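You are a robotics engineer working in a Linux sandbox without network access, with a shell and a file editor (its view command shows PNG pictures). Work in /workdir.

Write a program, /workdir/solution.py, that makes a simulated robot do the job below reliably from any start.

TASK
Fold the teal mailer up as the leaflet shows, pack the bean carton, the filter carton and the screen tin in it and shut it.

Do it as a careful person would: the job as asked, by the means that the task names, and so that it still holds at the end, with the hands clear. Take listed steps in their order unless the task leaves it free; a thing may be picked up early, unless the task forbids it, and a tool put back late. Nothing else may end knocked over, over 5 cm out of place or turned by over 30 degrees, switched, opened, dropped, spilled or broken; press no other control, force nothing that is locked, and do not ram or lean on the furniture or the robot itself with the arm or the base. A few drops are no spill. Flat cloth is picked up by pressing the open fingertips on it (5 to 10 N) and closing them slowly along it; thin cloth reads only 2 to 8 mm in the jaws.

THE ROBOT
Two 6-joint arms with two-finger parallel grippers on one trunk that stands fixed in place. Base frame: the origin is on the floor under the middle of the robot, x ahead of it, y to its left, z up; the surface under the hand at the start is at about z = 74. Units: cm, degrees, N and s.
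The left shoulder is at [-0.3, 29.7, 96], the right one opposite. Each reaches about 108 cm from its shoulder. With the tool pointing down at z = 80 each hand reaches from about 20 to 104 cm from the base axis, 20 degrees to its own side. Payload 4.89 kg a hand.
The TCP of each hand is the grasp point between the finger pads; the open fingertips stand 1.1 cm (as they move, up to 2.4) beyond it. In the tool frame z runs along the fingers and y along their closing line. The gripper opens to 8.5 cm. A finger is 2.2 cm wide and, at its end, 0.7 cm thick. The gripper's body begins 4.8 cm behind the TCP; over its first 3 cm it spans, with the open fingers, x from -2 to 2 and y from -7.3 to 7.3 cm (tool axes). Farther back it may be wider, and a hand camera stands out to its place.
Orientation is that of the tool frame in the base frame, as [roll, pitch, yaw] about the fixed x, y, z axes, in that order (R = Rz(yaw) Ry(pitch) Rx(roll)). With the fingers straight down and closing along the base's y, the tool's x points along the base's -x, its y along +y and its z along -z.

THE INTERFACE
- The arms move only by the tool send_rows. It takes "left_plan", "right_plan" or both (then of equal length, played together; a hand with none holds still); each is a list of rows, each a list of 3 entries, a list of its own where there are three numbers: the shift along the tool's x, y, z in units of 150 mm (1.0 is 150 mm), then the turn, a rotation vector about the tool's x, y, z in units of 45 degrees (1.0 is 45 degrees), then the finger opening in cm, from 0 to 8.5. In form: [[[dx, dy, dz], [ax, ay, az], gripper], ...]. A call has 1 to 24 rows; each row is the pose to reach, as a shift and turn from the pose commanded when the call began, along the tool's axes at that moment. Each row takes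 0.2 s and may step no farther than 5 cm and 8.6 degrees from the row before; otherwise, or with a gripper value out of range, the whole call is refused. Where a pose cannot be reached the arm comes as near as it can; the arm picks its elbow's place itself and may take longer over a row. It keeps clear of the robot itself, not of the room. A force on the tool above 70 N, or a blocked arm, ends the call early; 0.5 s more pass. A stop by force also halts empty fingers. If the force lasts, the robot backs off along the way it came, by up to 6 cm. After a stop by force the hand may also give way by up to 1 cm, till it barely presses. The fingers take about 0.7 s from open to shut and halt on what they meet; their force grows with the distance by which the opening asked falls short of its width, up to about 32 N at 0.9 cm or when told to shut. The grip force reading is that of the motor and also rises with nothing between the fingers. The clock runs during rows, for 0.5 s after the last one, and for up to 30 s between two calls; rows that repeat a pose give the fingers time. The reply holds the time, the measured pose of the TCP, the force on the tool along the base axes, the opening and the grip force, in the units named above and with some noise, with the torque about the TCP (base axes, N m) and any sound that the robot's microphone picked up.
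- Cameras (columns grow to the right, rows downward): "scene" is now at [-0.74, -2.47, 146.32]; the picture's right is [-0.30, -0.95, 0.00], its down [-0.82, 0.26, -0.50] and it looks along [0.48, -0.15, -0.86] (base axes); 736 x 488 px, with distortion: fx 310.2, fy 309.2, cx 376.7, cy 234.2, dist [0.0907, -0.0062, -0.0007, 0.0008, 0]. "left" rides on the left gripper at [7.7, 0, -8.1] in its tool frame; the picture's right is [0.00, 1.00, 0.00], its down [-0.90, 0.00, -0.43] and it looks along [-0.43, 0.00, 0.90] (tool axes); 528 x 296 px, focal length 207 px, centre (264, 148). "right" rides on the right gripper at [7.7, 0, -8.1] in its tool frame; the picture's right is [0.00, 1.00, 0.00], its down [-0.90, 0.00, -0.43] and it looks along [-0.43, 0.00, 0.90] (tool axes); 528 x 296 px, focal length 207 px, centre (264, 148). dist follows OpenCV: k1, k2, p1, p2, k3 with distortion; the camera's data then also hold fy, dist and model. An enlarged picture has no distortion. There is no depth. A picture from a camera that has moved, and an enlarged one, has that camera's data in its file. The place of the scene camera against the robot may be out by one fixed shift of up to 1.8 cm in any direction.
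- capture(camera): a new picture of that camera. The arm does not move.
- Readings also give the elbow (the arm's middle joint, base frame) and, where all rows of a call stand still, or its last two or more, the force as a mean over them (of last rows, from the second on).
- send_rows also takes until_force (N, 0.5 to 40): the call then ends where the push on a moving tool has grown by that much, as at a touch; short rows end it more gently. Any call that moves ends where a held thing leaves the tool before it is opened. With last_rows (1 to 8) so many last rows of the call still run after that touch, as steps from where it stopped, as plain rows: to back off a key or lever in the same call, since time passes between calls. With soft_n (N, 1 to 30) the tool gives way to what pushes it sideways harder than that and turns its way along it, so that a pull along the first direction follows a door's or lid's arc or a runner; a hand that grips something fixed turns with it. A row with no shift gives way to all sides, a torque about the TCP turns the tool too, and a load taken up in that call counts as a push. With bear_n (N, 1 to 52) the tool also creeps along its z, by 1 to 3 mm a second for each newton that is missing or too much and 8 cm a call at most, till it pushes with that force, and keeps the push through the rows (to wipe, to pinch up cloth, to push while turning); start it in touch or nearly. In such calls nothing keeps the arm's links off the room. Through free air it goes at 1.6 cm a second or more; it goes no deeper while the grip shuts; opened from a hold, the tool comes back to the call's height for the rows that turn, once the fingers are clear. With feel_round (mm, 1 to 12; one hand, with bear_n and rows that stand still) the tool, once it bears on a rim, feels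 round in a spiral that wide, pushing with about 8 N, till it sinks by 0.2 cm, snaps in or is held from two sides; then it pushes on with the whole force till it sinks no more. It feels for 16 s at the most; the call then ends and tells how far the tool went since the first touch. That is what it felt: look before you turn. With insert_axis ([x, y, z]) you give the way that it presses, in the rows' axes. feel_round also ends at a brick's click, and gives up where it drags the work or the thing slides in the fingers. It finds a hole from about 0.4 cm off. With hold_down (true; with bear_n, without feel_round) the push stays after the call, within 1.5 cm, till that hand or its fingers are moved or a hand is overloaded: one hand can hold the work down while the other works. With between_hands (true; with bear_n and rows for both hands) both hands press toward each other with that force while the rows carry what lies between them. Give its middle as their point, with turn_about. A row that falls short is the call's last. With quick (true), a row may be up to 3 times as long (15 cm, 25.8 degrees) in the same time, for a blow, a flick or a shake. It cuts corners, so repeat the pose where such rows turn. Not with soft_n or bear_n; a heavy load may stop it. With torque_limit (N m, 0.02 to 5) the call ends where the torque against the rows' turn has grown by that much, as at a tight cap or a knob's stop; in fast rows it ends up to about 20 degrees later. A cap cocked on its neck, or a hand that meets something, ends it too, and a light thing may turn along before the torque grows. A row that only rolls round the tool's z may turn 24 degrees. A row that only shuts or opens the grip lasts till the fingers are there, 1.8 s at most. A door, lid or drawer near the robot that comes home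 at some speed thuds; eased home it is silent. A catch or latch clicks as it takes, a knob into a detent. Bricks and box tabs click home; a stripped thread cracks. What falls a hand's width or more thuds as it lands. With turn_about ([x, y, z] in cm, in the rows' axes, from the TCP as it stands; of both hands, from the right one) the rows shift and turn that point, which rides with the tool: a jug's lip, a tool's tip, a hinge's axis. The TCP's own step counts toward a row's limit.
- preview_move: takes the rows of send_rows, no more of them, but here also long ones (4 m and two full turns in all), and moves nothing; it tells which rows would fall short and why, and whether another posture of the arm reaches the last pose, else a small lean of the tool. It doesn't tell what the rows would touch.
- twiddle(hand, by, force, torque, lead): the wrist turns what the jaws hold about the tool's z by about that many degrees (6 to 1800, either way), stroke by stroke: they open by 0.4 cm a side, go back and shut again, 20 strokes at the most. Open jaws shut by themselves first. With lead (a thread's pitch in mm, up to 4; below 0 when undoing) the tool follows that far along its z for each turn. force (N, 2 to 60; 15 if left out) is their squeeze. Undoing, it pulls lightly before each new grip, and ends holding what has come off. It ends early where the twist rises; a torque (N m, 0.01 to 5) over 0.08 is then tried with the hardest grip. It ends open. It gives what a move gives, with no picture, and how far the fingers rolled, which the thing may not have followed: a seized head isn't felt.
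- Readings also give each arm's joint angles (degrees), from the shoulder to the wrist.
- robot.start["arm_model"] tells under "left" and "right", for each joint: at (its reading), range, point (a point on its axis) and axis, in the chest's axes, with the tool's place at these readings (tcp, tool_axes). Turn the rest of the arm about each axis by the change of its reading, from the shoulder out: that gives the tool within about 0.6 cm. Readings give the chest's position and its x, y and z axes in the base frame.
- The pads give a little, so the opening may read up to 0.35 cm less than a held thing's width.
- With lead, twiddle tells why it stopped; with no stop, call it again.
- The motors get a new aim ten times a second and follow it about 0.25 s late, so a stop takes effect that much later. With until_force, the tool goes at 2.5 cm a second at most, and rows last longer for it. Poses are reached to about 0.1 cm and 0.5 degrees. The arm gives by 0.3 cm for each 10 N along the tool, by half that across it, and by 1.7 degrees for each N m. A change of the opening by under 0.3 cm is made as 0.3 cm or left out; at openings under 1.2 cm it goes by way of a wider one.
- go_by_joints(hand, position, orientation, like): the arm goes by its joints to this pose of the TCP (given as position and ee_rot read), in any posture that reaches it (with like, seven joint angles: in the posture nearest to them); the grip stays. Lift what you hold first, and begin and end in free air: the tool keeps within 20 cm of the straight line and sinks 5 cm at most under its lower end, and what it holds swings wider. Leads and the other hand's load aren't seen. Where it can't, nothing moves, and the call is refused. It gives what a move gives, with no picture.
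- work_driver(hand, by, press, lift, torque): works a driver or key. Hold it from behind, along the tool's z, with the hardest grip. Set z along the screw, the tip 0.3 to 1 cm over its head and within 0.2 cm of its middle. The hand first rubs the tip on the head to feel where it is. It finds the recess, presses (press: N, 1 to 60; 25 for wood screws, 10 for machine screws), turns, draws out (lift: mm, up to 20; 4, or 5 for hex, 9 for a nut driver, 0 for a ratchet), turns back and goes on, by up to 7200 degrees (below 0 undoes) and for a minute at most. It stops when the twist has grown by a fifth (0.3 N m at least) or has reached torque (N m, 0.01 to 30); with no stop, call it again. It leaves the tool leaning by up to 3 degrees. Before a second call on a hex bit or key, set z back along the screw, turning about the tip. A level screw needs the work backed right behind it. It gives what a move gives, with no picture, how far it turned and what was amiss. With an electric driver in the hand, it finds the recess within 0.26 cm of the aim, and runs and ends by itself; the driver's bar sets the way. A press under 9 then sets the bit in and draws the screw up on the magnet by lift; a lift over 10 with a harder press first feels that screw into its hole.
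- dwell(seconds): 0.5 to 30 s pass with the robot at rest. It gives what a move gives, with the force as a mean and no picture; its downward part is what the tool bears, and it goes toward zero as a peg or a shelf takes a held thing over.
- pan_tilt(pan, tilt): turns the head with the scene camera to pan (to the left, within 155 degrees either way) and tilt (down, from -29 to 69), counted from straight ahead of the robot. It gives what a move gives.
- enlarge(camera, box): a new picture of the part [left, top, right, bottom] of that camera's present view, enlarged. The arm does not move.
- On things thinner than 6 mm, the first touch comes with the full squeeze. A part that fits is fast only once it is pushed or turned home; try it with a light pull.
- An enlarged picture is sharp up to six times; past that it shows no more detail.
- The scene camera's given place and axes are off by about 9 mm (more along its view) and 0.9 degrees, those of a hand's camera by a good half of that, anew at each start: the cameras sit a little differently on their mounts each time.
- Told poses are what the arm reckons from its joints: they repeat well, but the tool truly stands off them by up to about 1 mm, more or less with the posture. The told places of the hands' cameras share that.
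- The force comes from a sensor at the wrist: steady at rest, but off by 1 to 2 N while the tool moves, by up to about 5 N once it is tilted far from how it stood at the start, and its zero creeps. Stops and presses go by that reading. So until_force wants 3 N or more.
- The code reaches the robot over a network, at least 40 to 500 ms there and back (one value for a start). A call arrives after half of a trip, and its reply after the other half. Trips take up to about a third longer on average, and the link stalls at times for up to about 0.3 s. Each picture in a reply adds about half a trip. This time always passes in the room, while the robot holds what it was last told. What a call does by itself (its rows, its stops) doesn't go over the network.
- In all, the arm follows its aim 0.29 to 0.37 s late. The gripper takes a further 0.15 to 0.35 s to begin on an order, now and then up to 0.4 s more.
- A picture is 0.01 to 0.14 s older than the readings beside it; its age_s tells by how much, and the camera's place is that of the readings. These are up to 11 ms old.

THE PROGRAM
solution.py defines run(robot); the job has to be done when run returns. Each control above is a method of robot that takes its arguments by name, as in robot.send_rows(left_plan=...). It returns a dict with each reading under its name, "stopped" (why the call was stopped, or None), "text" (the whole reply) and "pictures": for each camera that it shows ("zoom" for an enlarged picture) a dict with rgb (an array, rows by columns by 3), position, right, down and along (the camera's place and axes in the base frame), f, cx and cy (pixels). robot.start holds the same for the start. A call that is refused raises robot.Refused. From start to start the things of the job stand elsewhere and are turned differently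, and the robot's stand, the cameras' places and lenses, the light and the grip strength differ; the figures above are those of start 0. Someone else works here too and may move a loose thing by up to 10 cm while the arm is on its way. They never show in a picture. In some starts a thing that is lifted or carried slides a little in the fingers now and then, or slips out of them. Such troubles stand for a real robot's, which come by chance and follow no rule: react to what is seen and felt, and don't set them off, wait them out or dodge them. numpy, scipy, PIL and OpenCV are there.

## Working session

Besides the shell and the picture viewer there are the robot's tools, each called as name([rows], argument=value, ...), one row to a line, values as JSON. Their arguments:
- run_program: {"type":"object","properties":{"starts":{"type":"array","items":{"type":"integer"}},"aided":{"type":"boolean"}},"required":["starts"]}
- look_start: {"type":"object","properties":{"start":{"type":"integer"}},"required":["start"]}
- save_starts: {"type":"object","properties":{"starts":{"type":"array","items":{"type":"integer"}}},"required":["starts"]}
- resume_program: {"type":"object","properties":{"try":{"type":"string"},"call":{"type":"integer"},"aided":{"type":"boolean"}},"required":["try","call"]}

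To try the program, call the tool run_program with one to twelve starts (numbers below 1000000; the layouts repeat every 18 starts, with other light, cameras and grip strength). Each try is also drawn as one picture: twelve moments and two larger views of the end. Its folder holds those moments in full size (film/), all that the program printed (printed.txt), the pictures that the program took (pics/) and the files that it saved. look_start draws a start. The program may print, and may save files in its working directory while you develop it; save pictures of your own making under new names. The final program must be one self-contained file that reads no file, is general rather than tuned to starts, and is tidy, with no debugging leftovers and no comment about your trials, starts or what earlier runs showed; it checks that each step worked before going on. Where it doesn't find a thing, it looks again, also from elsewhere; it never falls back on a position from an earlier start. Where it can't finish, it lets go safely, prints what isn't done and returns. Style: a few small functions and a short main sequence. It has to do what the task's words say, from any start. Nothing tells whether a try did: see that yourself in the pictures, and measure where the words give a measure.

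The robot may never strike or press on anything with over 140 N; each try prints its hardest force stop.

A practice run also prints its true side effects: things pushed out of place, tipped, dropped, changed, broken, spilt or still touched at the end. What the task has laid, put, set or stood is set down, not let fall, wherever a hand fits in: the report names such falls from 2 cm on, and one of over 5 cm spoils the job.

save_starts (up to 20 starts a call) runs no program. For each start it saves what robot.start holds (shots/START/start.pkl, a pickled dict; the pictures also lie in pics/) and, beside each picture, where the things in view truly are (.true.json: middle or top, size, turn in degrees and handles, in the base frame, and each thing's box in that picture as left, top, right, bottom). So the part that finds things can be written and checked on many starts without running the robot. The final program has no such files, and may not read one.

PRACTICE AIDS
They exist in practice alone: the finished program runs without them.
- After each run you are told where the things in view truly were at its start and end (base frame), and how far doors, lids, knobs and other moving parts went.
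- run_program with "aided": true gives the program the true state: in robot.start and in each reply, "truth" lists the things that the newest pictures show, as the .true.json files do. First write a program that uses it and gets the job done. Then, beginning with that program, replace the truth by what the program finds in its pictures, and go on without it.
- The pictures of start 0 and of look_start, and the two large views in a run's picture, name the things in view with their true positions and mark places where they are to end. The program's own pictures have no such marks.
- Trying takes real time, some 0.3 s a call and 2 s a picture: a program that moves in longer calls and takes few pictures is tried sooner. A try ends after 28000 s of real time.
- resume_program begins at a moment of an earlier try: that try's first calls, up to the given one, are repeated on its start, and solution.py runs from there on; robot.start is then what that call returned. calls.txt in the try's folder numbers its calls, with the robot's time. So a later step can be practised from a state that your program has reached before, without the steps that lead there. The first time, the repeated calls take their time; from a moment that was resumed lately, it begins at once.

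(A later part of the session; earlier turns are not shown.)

```bash
cd /workdir; cat dev/lib.py; cat dev/ops.py; cat dev/mk.sh; ls runs | tail -5
```

```text
import re
import numpy as np
import cv2
from scipy.spatial.transform import Rotation as Rot
np.set_printoptions(precision=2, suppress=True, linewidth=200)
HANDS = ('left', 'right')
X, Y, Z = np.eye(3)
def vec(*v): return np.array(v, float)
def unit(v): return np.asarray(v, float) / np.linalg.norm(v)
def sind(a): return np.sin(np.radians(a))
def cosd(a): return np.cos(np.radians(a))
def turn(axis, deg): return Rot.from_rotvec(unit(axis) * deg, degrees=True).as_matrix()
def rot_of(e): return Rot.from_euler('xyz', e, degrees=True).as_matrix()
def aim(along, camera):
    z = unit(along); x = unit(camera - z * (camera @ z))
    return np.column_stack([x, np.cross(z, x), z])
def reach(gap): return np.sqrt(5.75**2 - (gap / 2 - 0.57)**2) - 3.3
def key(point, R, gap, dx=0.0, dy=0.0, dz=0.0):
    """Pose with the spot (dx, dy, dz) from the middle of the fingertips at point."""
    return np.asarray(point, float) - R @ vec(dx, dy, reach(gap) + dz), R, gap
DOWN = aim(-Z, -X)
def lean(way, deg, camera=-X): return aim(-Z * cosd(deg) - unit(way) * sind(deg), camera)
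def against(point, normal, R, gap, finger=0):
    """Pose with a fingertip (0: both, shut) touching the plane through point."""
    lo, hi = (-0.8, 1.5) if finger == 0 else (0.4, 1.1)
    ends = [(-0.8, 0), (0.8, 0), (-1.5, -0.7), (1.5, -0.7)] if finger == 0 else [(-0.4, 0), (0.4, 0), (1.1 * finger, -0.7)]
    depth = max(-normal @ R @ vec(x, y, z) for x in (-1.1, 1.1) for y, z in ends)
    return key(point + depth * normal, R, gap, dy=finger * (gap / 2 + 0.4))

class Rig:
    def __init__(s, robot):
        s.r = robot; s.last = robot.start; s.pose = {}; s.gap = {}
        for h in HANDS:
            s.sync(h); s.gap[h] = float(np.clip(robot.start[h + '_finger_gap'], 0, 8.5)) * (robot.start[h + '_finger_gap'] > 0.5)
        s.O = np.zeros(3); s.F = np.eye(3)
    def frame(s, x, y, yaw, z=74.0): s.O = vec(x, y, z); s.F = turn(Z, yaw)
    def sync(s, h): s.pose[h] = (np.array(s.last[h + '_position'], float), rot_of(s.last[h + '_ee_rot']))
    def force(s, h): return s.F.T @ np.array(s.last[h + '_wrist_force'])
    def now(s, h):
        p, R = s.pose[h]; return s.F.T @ (p - s.O), s.F.T @ R, s.gap[h]
    def tip(s, h, dx=0, dy=0):
        R = rot_of(s.last[h + '_ee_rot'])
        return s.F.T @ (np.array(s.last[h + '_position']) + R @ vec(dx, dy, reach(s.gap[h])) - s.O)
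    def rows(s, paths, step, astep):
        """The paths cut into short steps: (index of the key aimed at, {hand: pose in the base frame})."""
        cur = {h: s.pose[h] for h in paths}; out = []
        for k in range(len(next(iter(paths.values())))):
            to = {h: (s.O + s.F @ paths[h][k][0], s.F @ paths[h][k][1]) for h in paths}
            rv = {h: Rot.from_matrix(cur[h][1].T @ to[h][1]).as_rotvec(degrees=True) for h in paths}
            n = max(1, *(int(np.ceil(max(np.linalg.norm(to[h][0] - cur[h][0]) / step, np.linalg.norm(rv[h]) / astep))) for h in paths))
            for f in np.arange(1, n + 1) / n:
                out.append((k, {h: (cur[h][0] + (to[h][0] - cur[h][0]) * f, cur[h][1] @ Rot.from_rotvec(rv[h] * f, degrees=True).as_matrix(), paths[h][k][2]) for h in paths}))
            cur = to
        return out
    def play(s, paths, step=4.0, astep=7.5, **kw):
        rows = s.rows(paths, step, astep)
        while rows:
            part, rows = rows[:24], rows[24:]
            plans = {}
            for h in paths:
                pa, Ra = s.pose[h]
                plans[h + '_plan'] = [[list(Ra.T @ (q - pa) / 15), list(Rot.from_matrix(Ra.T @ Q).as_rotvec(degrees=True) / 45), float(g)] for q, Q, g in (r[h] for _, r in part)]
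            s.last = s.r.send_rows(**plans, **kw)
            for h in paths:
                q, Q, s.gap[h] = part[-1][1][h]; s.pose[h] = (q, Q)
            extra = [l for l in s.last['text'].split('\n') if any(w in l.lower() for w in ('sound', 'click', 'thud', 'short', 'heard', 'reach'))]
            if extra: print('   TEXT', s.last['time'], extra)
            why = s.last['stopped']
            if why or 'bear_n' in kw:
                if why and 'as much as was asked' not in why: print('   stopped:', s.last['time'], why)
                for h in paths: s.sync(h)
            if why and 'left the tool' in why:
                k = part[min(len(part), int(re.search(r'row (\d+)', why).group(1))) - 1][0]
                return s.play({h: paths[h][k:] for h in paths}, step, astep, **kw)
            if why: break
        for h in paths:
            off = np.linalg.norm(s.pose[h][0] - s.last[h + '_position'])
            if off > 0.3 and np.linalg.norm(s.force(h)) < 2.5: print('   resync', h, s.last['time'], round(off, 2)); s.sync(h)
        return s.last
    def go(s, h, *keys, **kw): return s.play({h: keys}, **kw)
    def shift(s, h, d, gap=None, **kw):
        p, R, g = s.now(h); return s.go(h, (p + np.asarray(d, float), R, g if gap is None else gap), **kw)
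    def log(s, tag, h): print(tag, h[0], 't', s.last['time'], 'tip', s.tip(h), 'F', s.force(h), 'gap', s.last[h + '_finger_gap'], '|', angles(s.last))
def proj(pic, P):
    d = np.array(P, float) - np.array(pic['position'])
    x, y = d @ pic['right'] / (d @ pic['along']), d @ pic['down'] / (d @ pic['along'])
    k = pic.get('dist', [0] * 5); r2 = x * x + y * y; s = 1 + k[0] * r2 + k[1] * r2 * r2
    return np.array([pic['cx'] + pic['f'] * x * s, pic['cy'] + pic.get('fy', pic['f']) * y * s])
def zoom(robot, cam, pic, P, w):
    u = proj(pic, P); H, W = pic['rgb'].shape[:2]; h = w * H / W
    u = np.clip(u, [w / 2, h / 2], [W - w / 2, H - h / 2])
    return robot.enlarge(camera=cam, box=[int(u[0] - w / 2), int(u[1] - h / 2), int(u[0] + w / 2), int(u[1] + h / 2)])
def things(r):
    t = r.get('truth', []); t = t['things'] if isinstance(t, dict) else t
    return {th['name']: th for th in t}
def angles(r):
    t = things(r); m = t.get('teal mailer', {})
    return ' '.join(f"{''.join(w[0] for w in n.split()[2:])}={th['now']:.0f}" for n, th in sorted(t.items()) if 'now' in th and 'mailer' in n and abs(th['now']) > 0.5) + f" @{m.get('centre')} {m.get('yaw')} {m.get('tilt')}"

SIDE = {'left': 1, 'right': -1}
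class Flap:
    """An edge of the flat blank that swings up about a crease."""
    def __init__(s, hinge, out, spot, normal, gap, first):
        s.H = vec(*hinge, 0.15); s.axis = np.cross(out, Z); s.spot = vec(*spot, 0); s.u = unit(normal); s.w = np.cross(s.u, Z)
        s.gap = gap; s.R0 = aim(-Z, -np.sign(s.u[0]) * s.u); s.face = np.sign(s.u[0]) * 1.1
        s.first = first * np.sign(s.w[1]); s.half = gap / 2 + 0.8; s.radius = (s.spot - s.H) @ out
    def pose(s, a, slant, depth=0.0, inset=0.0, roll=0.0, yaw=0.0, on=0):
        """a: swing; slant: lean of the fingers from the card's normal; depth: tips past the edge; on: which finger (1 first, -1 second)."""
        R = turn(s.w, -slant) @ turn(Z, -yaw * s.first) @ turn(s.u, -roll * s.first) @ s.R0
        b = min(slant, 90)
        point = s.spot + on * s.first * s.half * s.w - inset * s.u - depth * (Z * cosd(b) + s.u * sind(b))
        p, R, gap = key(point, R, s.gap, s.face, on * s.first * s.half * np.sign(s.R0[:, 1] @ s.w))
        Q = turn(s.axis, a)
        return s.H + Q @ (p - s.H), Q @ R, gap
def front_flap(): return Flap((-5.9, 0), -X, (-13.1, -5.3), -X, 5.0, 1)
def lid_flap(s=1): return Flap((5.9, 0), X, (22.6, 12.05 * s), (0.937, 0.35 * s, 0), 3.2, -s)
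def floor_hold_a(): return key((2.5, 3.0, 0.3), lean(X, 35), 8.5, -1.1)
def floor_hold_b(): return key((-3.3, 0.0, 0.3), lean(-X, 14), 7.0, 1.1)
def back_push(a, r=5.7):
    n = vec(sind(a), 0, -cosd(a))
    return against(vec(5.9 + r * cosd(a), 5.0, 0.15 + r * sind(a)) + 0.15 * n, n, lean(X, 52, Y), 0)
def clamp_pose(s, gap=0.0): return key((-5.9, 4.5 * s, 4.3), lean(s * Y, 25, s * Y), 0)[:2] + (gap,)
def ear_push(s, k, e):
    n = vec(k * cosd(e), s * sind(e), 0); d = vec(-k * sind(e), s * cosd(e), 0)
    tilt = np.interp(e, [20, 90], [33, 0]) if k > 0 else 0
    r = np.interp(e, [10, 60], [4.6, 3.6]) if k > 0 else 3.6
    return against(vec(5.9 * k, 9.5 * s, 4.0) + r * d + 0.15 * n, n, lean(s * Y, tilt), 4.5, -s)

def park(h): return key((-4, 27 * SIDE[h], 27), DOWN, 8.5)
def press_down(g, h, k, preload=0.75):
    g.go(h, (k[0] + 12 * Z, *k[1:]), (k[0] + 1.2 * Z, *k[1:])); g.shift(h, -2.5 * Z, until_force=4); g.log('touch', h)
    g.go(h, *[g.now(h)] * 8, bear_n=30, hold_down=True); g.log('hold', h)
def lift_off(g, h, by=14):
    g.shift(h, 3.5 * Z); g.sync(h); g.shift(h, (by - 3.5) * Z)
def lean_on(g, h, way, force, reach_by=1.8):
    """Move along way till the fingers press on something with that force; returns the give that this took."""
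    rest = g.force(h)
    for _ in range(4):
        g.shift(h, reach_by * way, until_force=4); g.shift(h, 0.25 * way); push = (rest - g.force(h)) @ way; g.log(f'edge {push:.1f}', h)
        if push > 3:
            more = np.clip((force - push) / 25, -0.2, 0.2); g.shift(h, more * way); return force / 25
        reach_by = 1.0
def get_under(g, h, f, a, force):
    k = f.pose(0, 0, inset=-0.8, yaw=4, on=1)
    g.go(h, (k[0] + 12 * Z, *k[1:]), (k[0] + 0.7 * Z, *k[1:])); g.shift(h, -1.6 * Z, until_force=3); g.log('table', h)
    g.shift(h, 0.06 * Z)
    preload = lean_on(g, h, -f.u, force)
    d = g.now(h)[0] - f.pose(0, 0, yaw=4, on=1, inset=preload)[0]; print('   offset', d)
    def at(a, inset, **kw):
        p, R, gap = f.pose(a, a, inset=inset, **kw); return p + d, R, gap
    g.go(h, *[at(b, preload, yaw=4, on=1) for b in np.linspace(0, a, 6)[1:]]); g.log('lifted', h)
    roll = np.degrees(1.2 / (2 * f.half)); drop = 2 * f.half * sind(roll)
    g.go(h, *[at(a, preload, yaw=4, roll=r, on=1) for r in np.linspace(0, roll, 4)[1:]], at(a, preload, yaw=2, roll=roll, on=1), at(a, preload, roll=roll, on=1),
         *[at(a, preload * 0.8, yaw=y, roll=r, on=-1, depth=drop) for y, r in ((-2, roll), (-4, roll), (-4, roll / 2), (-4, 0))], at(a, preload * 0.6, on=-1, depth=drop)); g.log('under', h); print('      hold', g.force(HANDS[h == 'left']))
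def fold_front(g):
    g.play({'left': [key((8, 8, 16), lean(X, 35), 8.5)], 'right': [key((-15, -6, 16), DOWN, 5)]})
    press_down(g, 'left', floor_hold_a())
    f = front_flap(); get_under(g, 'right', f, 18, 9.5)
    def push(a): return f.pose(a, a + min(20, a - 18), 1.5, inset=1.5 * max(0, sind(min(a + 20, 90)) - sind(min(a + 20, 90))))
    g.go('right', *[push(a) for a in (25, 32, 40, 50, 60, 70, 80, 90, 100, 110, 120, 130, 140, 150)]); g.last = g.r.dwell(seconds=9); g.log('top', 'right')
    g.go('right', *[push(a) for a in (135, 120, 105, 90, 75)]); g.log('rest', 'right')
    g.shift('right', 14 * Z); lift_off(g, 'left', 18)
def fold_back(g):
    g.play({'left': [key((25, 13, 16), DOWN, 3.2)], 'right': [key((-3, 0, 16), lean(-X, 14), 7)]})
    press_down(g, 'right', floor_hold_b())
    f = lid_flap(); get_under(g, 'left', f, 7.5, 7.5)
    for aa in ((12, 18, 25), (32, 40, 50), (60, 70, 80, 90, 100)):
        g.go('left', *[f.pose(a, a + min(22, 1.5 * (a - 7.5)), 1.6, inset=0.1) for a in aa]); g.log(f'a {aa[-1]}', 'left')
    g.last = g.r.dwell(seconds=3)
    g.go('left', *[f.pose(a, a + 22, 1.6) for a in (85, 70, 55, 42)]); g.log('rest', 'left')
    k = back_push(45)
    g.go('left', key((22, 14, 8), lean(X, 35, Y - X), 0), (k[0] + vec(4, 0, -0.5), *k[1:]), k)
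    g.go('left', *[back_push(a) for a in (55, 65, 75, 90, 100, 110, 120, 130, 140, 150)])
    g.last = g.r.dwell(seconds=9); g.log('top', 'left')
    g.go('left', *[back_push(a) for a in (135, 120, 105, 90, 70)]); g.shift('left', (8, 0, 0)); g.log('rest', 'left')
    g.shift('left', (0, 22, 0)); lift_off(g, 'right'); g.go('left', key((5, 30, 20), DOWN, 4.5))
def swung(k, point, axis, deg):
    Q = turn(axis, deg); point = vec(*point)
    return point + Q @ (k[0] - point), Q @ k[1], k[2]
def on_lid(k, wall, lid): return swung(swung(k, (13.2, 0, 0.15), -Y, lid), (5.9, 0, 0.15), -Y, wall)
def lid_push(s, wall, lid): return on_lid(lid_flap(s).pose(0, wall + lid + 25, 2.0), wall, lid)
def prop_lid(g, h):
    s = SIDE[h]; k = lid_push(s, 64, -38)
    g.go(h, key((0, 22 * s, 22), DOWN, 3.2), (k[0] + vec(0, 9 * s, 8), *k[1:]), (k[0] + vec(0, 7 * s, 0), *k[1:]), k); g.log('behind', h)
    g.go(h, *[lid_push(s, *a) for a in ((72, -30), (80, -25), (86, -20), (92, -12))], step=1.5); g.log('propped', h)
def clamp(g, h):
    k = clamp_pose(SIDE[h], 4.0); g.go(h, (k[0] - 9 * k[1][:, 2], *k[1:]), k); g.go(h, clamp_pose(SIDE[h])); g.shift(h, 0 * Z); g.log('clamp', h)
def unclamp(g, h):
    g.shift(h, 0 * Z, gap=4.0); g.shift(h, -9 * g.now(h)[1][:, 2])
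def fold_ears(g, h):
    s = SIDE[h]
    for k in (1, -1):
        k0 = ear_push(s, k, -26)
        g.go(h, (k0[0] + vec(0, 6 * s, 10), *k0[1:]), (k0[0] + vec(0, 4 * s, 1), *k0[1:]), k0)
        g.go(h, *[ear_push(s, k, e) for e in (0, 15, 30, 45, 60, 75, 90, 105, 120, 135, 155)])
        g.last = g.r.dwell(seconds=7); g.log(f'ear {k}', h)
        g.go(h, *[ear_push(s, k, e) for e in (130, 110, 90, 70)]); g.shift(h, (0, 3 * s, 8))
SIDE_X = -3.1
def tilted(k, s, deg):
    """The pose k, rolled with the box about its far bottom edge."""
    P = vec(0, -9.8 * s, 0); Q = turn(s * X, deg)
    return P + Q @ (k[0] - P), Q @ k[1], k[2]
def side_lift(s, a, roll=0.0, off=0.0):
    """Shut fingers under the end of the side strip, which rises at a degrees."""
    u = 19.6 * cosd(roll) - 9.8 + 15.3 * cosd(a) + off; z = 19.6 * sind(roll) + 15.3 * sind(a)
    return key((SIDE_X, u * s, z), lean(s * Y, 25), 0, dy=-1.5 * s, dz=-2.7)
def side_push(s, a, top, inner, gap, tilt, r=4.5):
    """The inner finger on the inner wall, the three creases being bent so far."""
    way = lambda e: vec(0, s * cosd(e), sind(e))
    e = a + top + inner; n = way(e - 90)
    point = vec(SIDE_X, 9.8 * s, 0.15) + 7.34 * way(a) + 0.66 * way(a + top) + r * way(e) + 0.15 * n
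    return against(point, n, lean(s * Y, tilt), gap, -s)
def side_pinch(s, z, gap): return key((SIDE_X, 9.47 * s, z), DOWN, 1.0)[:2] + (gap,)
def raise_side(g, h):
    s = SIDE[h]; o = HANDS[h == 'left']; hold = g.now(o)
    rise = lambda roll: np.degrees(np.arcsin((34.9 * sind(9) - 19.6 * sind(roll)) / 15.3))
    k = side_lift(s, 9, 9, 2.5)
    g.play({h: [(k[0] + 12 * Z, *k[1:]), k, side_lift(s, 9, 9, 0.2)], o: [hold] + [tilted(hold, s, 9)] * 2}, step=3); g.log('under', h)
    g.play({h: [side_lift(s, rise(b), b) for b in (7, 5, 3, 1, 0)], o: [tilted(hold, s, b) for b in (7, 5, 3, 1, 0)]}); g.log('down', h)
    g.go(h, *[side_lift(s, a) for a in (28, 36, 45, 55, 65)], side_push(s, 78, 0, 0, 0, 25), side_push(s, 90, 0, 0, 0, 22))
    g.go(h, *[side_push(s, 90, *p) for p in ((15, 0, 1.5, 20), (30, 0, 3, 18), (45, 0, 4.5, 16), (55, 10, 5.8, 14), (55, 25, 5.8, 12), (55, 35, 5.8, 10))]); g.log('over', h)
def lock_side(g, h):
    s = SIDE[h]
    for p in ((65, 40, 5.8, 8), (70, 50, 5.2, 5), (75, 60, 4.4, 0), (80, 67, 3.6, 0), (85, 73, 2.8, 0), (88, 81, 1.9, 0)):
        g.go(h, side_push(s, 90, *p)); g.log(f'{p[:2]}', h)
    g.go(h, side_pinch(s, 2.8, 1.2), side_pinch(s, 2.8, 0)); g.shift(h, 0 * Z); g.log('pinch', h)
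def setup(robot):
    g = Rig(robot)
    def look(P=(0, 0, 4), w=170, frame=False):
        if 'scene' not in g.__dict__: g.scene = robot.start['pictures']['scene'] if 'scene' in robot.start.get('pictures', {}) else robot.capture(camera='scene')['pictures']['scene']
        g.last = zoom(robot, 'scene', g.scene, g.O + g.F @ vec(*P), w); print('LOOK', angles(g.last))
        if frame: reframe()
    def reframe():
        m = things(g.last)['teal mailer']; g.frame(m['centre'][0], m['centre'][1], m['yaw'] + 90)
    g.look = look; g.reframe = reframe; reframe()
    return g
#!/bin/bash
cat /workdir/dev/lib.py /workdir/dev/ops.py - > /workdir/solution.py; python3 -m py_compile /workdir/solution.py
022_start14
023_start14
024_start14
025_start14
026_start14
```

```bash
cd /workdir; tail -40 solution.py; ls runs/026_start14 runs/026_start14/pics runs/026_start14/film; cat runs/026_start14/printed.txt | tail -60; tail -50 runs/026_start14/calls.txt
```

```text
    P = vec(0, -9.8 * s, 0); Q = turn(s * X, deg)
    return P + Q @ (k[0] - P), Q @ k[1], k[2]
def side_lift(s, a, roll=0.0, off=0.0):
    """Shut fingers under the end of the side strip, which rises at a degrees."""
    u = 19.6 * cosd(roll) - 9.8 + 15.3 * cosd(a) + off; z = 19.6 * sind(roll) + 15.3 * sind(a)
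    return key((SIDE_X, u * s, z), lean(s * Y, 25), 0, dy=-1.5 * s, dz=-2.7)
def side_push(s, a, top, inner, gap, tilt, r=4.5):
    """The inner finger on the inner wall, the three creases being bent so far."""
    way = lambda e: vec(0, s * cosd(e), sind(e))
    e = a + top + inner; n = way(e - 90)
    point = vec(SIDE_X, 9.8 * s, 0.15) + 7.34 * way(a) + 0.66 * way(a + top) + r * way(e) + 0.15 * n
    return against(point, n, lean(s * Y, tilt), gap, -s)
def side_pinch(s, z, gap): return key((SIDE_X, 9.47 * s, z), DOWN, 1.0)[:2] + (gap,)
def raise_side(g, h):
    s = SIDE[h]; o = HANDS[h == 'left']; hold = g.now(o)
    rise = lambda roll: np.degrees(np.arcsin((34.9 * sind(9) - 19.6 * sind(roll)) / 15.3))
    k = side_lift(s, 9, 9, 2.5)
    g.play({h: [(k[0] + 12 * Z, *k[1:]), k, side_lift(s, 9, 9, 0.2)], o: [hold] + [tilted(hold, s, 9)] * 2}, step=3); g.log('under', h)
    g.play({h: [side_lift(s, rise(b), b) for b in (7, 5, 3, 1, 0)], o: [tilted(hold, s, b) for b in (7, 5, 3, 1, 0)]}); g.log('down', h)
    g.go(h, *[side_lift(s, a) for a in (28, 36, 45, 55, 65)], side_push(s, 78, 0, 0, 0, 25), side_push(s, 90, 0, 0, 0, 22))
    g.go(h, *[side_push(s, 90, *p) for p in ((15, 0, 1.5, 20), (30, 0, 3, 18), (45, 0, 4.5, 16), (55, 10, 5.8, 14), (55, 25, 5.8, 12), (55, 35, 5.8, 10))]); g.log('over', h)
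def lock_side(g, h):
    s = SIDE[h]
    for p in ((65, 40, 5.8, 8), (70, 50, 5.2, 5), (75, 60, 4.4, 0), (80, 67, 3.6, 0), (85, 73, 2.8, 0), (88, 81, 1.9, 0)):
        g.go(h, side_push(s, 90, *p)); g.log(f'{p[:2]}', h)
    g.go(h, side_pinch(s, 2.8, 1.2), side_pinch(s, 2.8, 0)); g.shift(h, 0 * Z); g.log('pinch', h)
def setup(robot):
    g = Rig(robot)
    def look(P=(0, 0, 4), w=170, frame=False):
        if 'scene' not in g.__dict__: g.scene = robot.start['pictures']['scene'] if 'scene' in robot.start.get('pictures', {}) else robot.capture(camera='scene')['pictures']['scene']
        g.last = zoom(robot, 'scene', g.scene, g.O + g.F @ vec(*P), w); print('LOOK', angles(g.last))
        if frame: reframe()
    def reframe():
        m = things(g.last)['teal mailer']; g.frame(m['centre'][0], m['centre'][1], m['yaw'] + 90)
    g.look = look; g.reframe = reframe; reframe()
    return g
def run(robot):
    g = setup(robot)
    raise_side(g, 'right'); unclamp(g, 'left'); g.log('free', 'right'); prop_lid(g, 'left'); g.look((0, -3, 4), 130); lock_side(g, 'right')
    g.shift('left', (3, 9, 0)); g.shift('left', (0, 3, 10)); g.log('off', 'left'); g.look((0, -3, 4), 130)
runs/026_start14:
calls.txt
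film
film.png
pics
printed.txt
solution.py

runs/026_start14/film:
00_194s.png
01_194s.png
02_204s.png
03_204s.png
04_204s.png
05_213s.png
06_213s.png
07_225s.png
08_225s.png
09_225s.png
10_228s.png
11_228s.png

runs/026_start14/pics:
121_zoom.json
121_zoom.png
131_scene.json
131_scene.png
132_zoom.json
132_zoom.png
144_zoom.json
144_zoom.png
under r t 196.4 tip [ -3.11 -25.17   2.35] F [ 0.28 -0.23 -0.8 ] gap 0.0 | bw=70 fw=90 lbe=77 lfe=85 low=9 rfe=83 @[45.1, 11.9, 75.7] -84.0 9
down r t 198.2 tip [ -3.07 -24.46   2.44] F [ 0.31 -2.75 -0.2 ] gap 0.0 | bw=70 fw=90 lbe=77 lfe=85 low=1 rbe=77 rfe=83 riw=8 row=10 rwt=8 @[45.1, 11.9, 74.2] -84.0 0
over r t 202.3 tip [-3.14 -8.06  7.53] F [-1.2   0.03  3.  ] gap 5.84 | bw=69 fw=90 lbe=77 lfe=85 rbe=98 rfe=90 riw=27 row=90 rwt=61 @[45.1, 11.8, 74.2] -84.0 0
free r t 205.2 tip [-3.16 -8.08  7.52] F [ 1.08 -0.21  2.3 ] gap 5.84 | bw=69 fw=90 lbe=77 lfe=85 rbe=98 rfe=90 riw=28 row=90 rwt=61 @[45.1, 11.8, 74.1] -84.0 0
behind l t 210.5 tip [17.88 11.81  8.43] F [ 0.6  -0.06 -1.1 ] gap 3.2 | bw=69 fw=89 lbe=77 llw=1 l=-29 rbe=97 rfe=90 riw=28 row=89 rwt=61 @[45.2, 11.9, 74.1] -84.0 0
propped l t 213.3 tip [ 8.07 11.32 14.39] F [ 1.31  0.06 -1.4 ] gap 3.2 | bw=92 fw=89 llw=1 l=-20 rbe=90 rfe=89 riw=26 row=89 rwt=63 @[44.4, 12.1, 74.1] -79.0 0
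LOOK bw=92 fw=89 llw=1 l=-20 rbe=90 rfe=89 riw=26 row=89 rwt=64 @[44.4, 12.1, 74.1] -79.0 0
(65, 40) r t 214.6 tip [-3.2  -8.1   6.45] F [-0.3   0.03  2.3 ] gap 5.84 | bw=91 fw=88 llw=1 l=-20 rbe=90 rfe=89 riw=27 row=89 rwt=77 @[44.3, 12.1, 74.1] -79.0 0
(70, 50) r t 216.1 tip [-3.14 -8.12  5.57] F [-0.09  0.11  2.1 ] gap 5.25 | bw=91 fw=88 llw=1 l=-21 rbe=90 rfe=90 riw=30 row=89 rwt=87 @[44.2, 11.9, 74.1] -78.0 0
(75, 60) r t 217.7 tip [-3.15 -8.34  4.82] F [-0.3   0.94  2.2 ] gap 4.48 | bw=91 fw=88 llw=1 l=-22 rbe=90 rfe=89 riw=33 row=89 rwt=98 @[44.2, 11.8, 74.1] -77.0 0
(80, 67) r t 219.2 tip [-3.14 -8.55  4.13] F [-0.53 -0.25  3.5 ] gap 3.65 | bw=91 fw=88 llw=1 l=-22 rbe=90 rfe=90 riw=46 row=89 rwt=98 @[44.1, 11.8, 74.1] -77.0 0
(85, 73) r t 220.8 tip [-3.14 -8.87  3.6 ] F [0.01 0.1  3.3 ] gap 2.69 | bw=91 fw=88 llw=1 l=-22 rbe=90 rfe=90 riw=60 row=89 rwt=98 @[44.2, 11.9, 74.1] -78.0 0
(88, 81) r t 222.5 tip [-3.17 -9.07  3.46] F [0.16 3.4  8.  ] gap 2.32 | bw=91 fw=88 llw=1 l=-19 rbe=90 rfe=90 riw=66 row=89 rwt=97 @[44.4, 11.7, 74.1] -79.0 0
pinch r t 224.6 tip [-3.07 -9.26  3.47] F [-0.79  6.82 15.4 ] gap 2.21 | bw=91 fw=88 llw=1 l=-14 rbe=90 rfe=90 riw=67 row=89 rwt=96 @[44.8, 11.5, 74.1] -82.0 0
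off l t 227.3 tip [11.07 23.39 24.43] F [ 0.49 -0.15 -1.2 ] gap 3.2 | bw=91 fw=88 lfe=85 llw=1 l=-25 rbe=90 rfe=90 riw=68 row=89 rwt=95 @[45.0, 11.4, 74.1] -83.0 0
LOOK bw=91 fw=88 lfe=85 llw=1 l=-25 rbe=90 rfe=90 riw=68 row=89 rwt=95 @[45.0, 11.4, 74.1] -83.0 0
63 138.7 s dwell
64 140.2 s send_rows
65 141.6 s send_rows
66 143.3 s send_rows
67 143.4 s capture
68 143.6 s enlarge
69 145.2 s send_rows
70 146.6 s send_rows
71 149.9 s send_rows
72 150.0 s enlarge
73 154.1 s send_rows
74 155.6 s send_rows
75 156.5 s send_rows
76 159.3 s send_rows
77 160.8 s send_rows
78 162.1 s send_rows
79 163.7 s send_rows
80 171.3 s dwell
81 173.0 s send_rows
82 174.4 s send_rows
83 176.9 s send_rows
84 178.5 s send_rows
85 179.8 s send_rows
86 181.3 s send_rows
87 189.0 s dwell
88 190.5 s send_rows
89 191.9 s send_rows
90 193.6 s send_rows
91 193.7 s enlarge
92 196.4 s send_rows
93 198.2 s send_rows
94 200.3 s send_rows
95 202.3 s send_rows
96 203.8 s send_rows
97 205.2 s send_rows
98 210.5 s send_rows
99 213.3 s send_rows
100 213.4 s capture
101 213.6 s enlarge
102 214.6 s send_rows
103 216.1 s send_rows
104 217.7 s send_rows
105 219.2 s send_rows
106 220.8 s send_rows
107 222.5 s send_rows
108 223.7 s send_rows
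109 224.6 s send_rows
110 226.0 s send_rows
111 227.3 s send_rows
112 227.4 s enlarge
```

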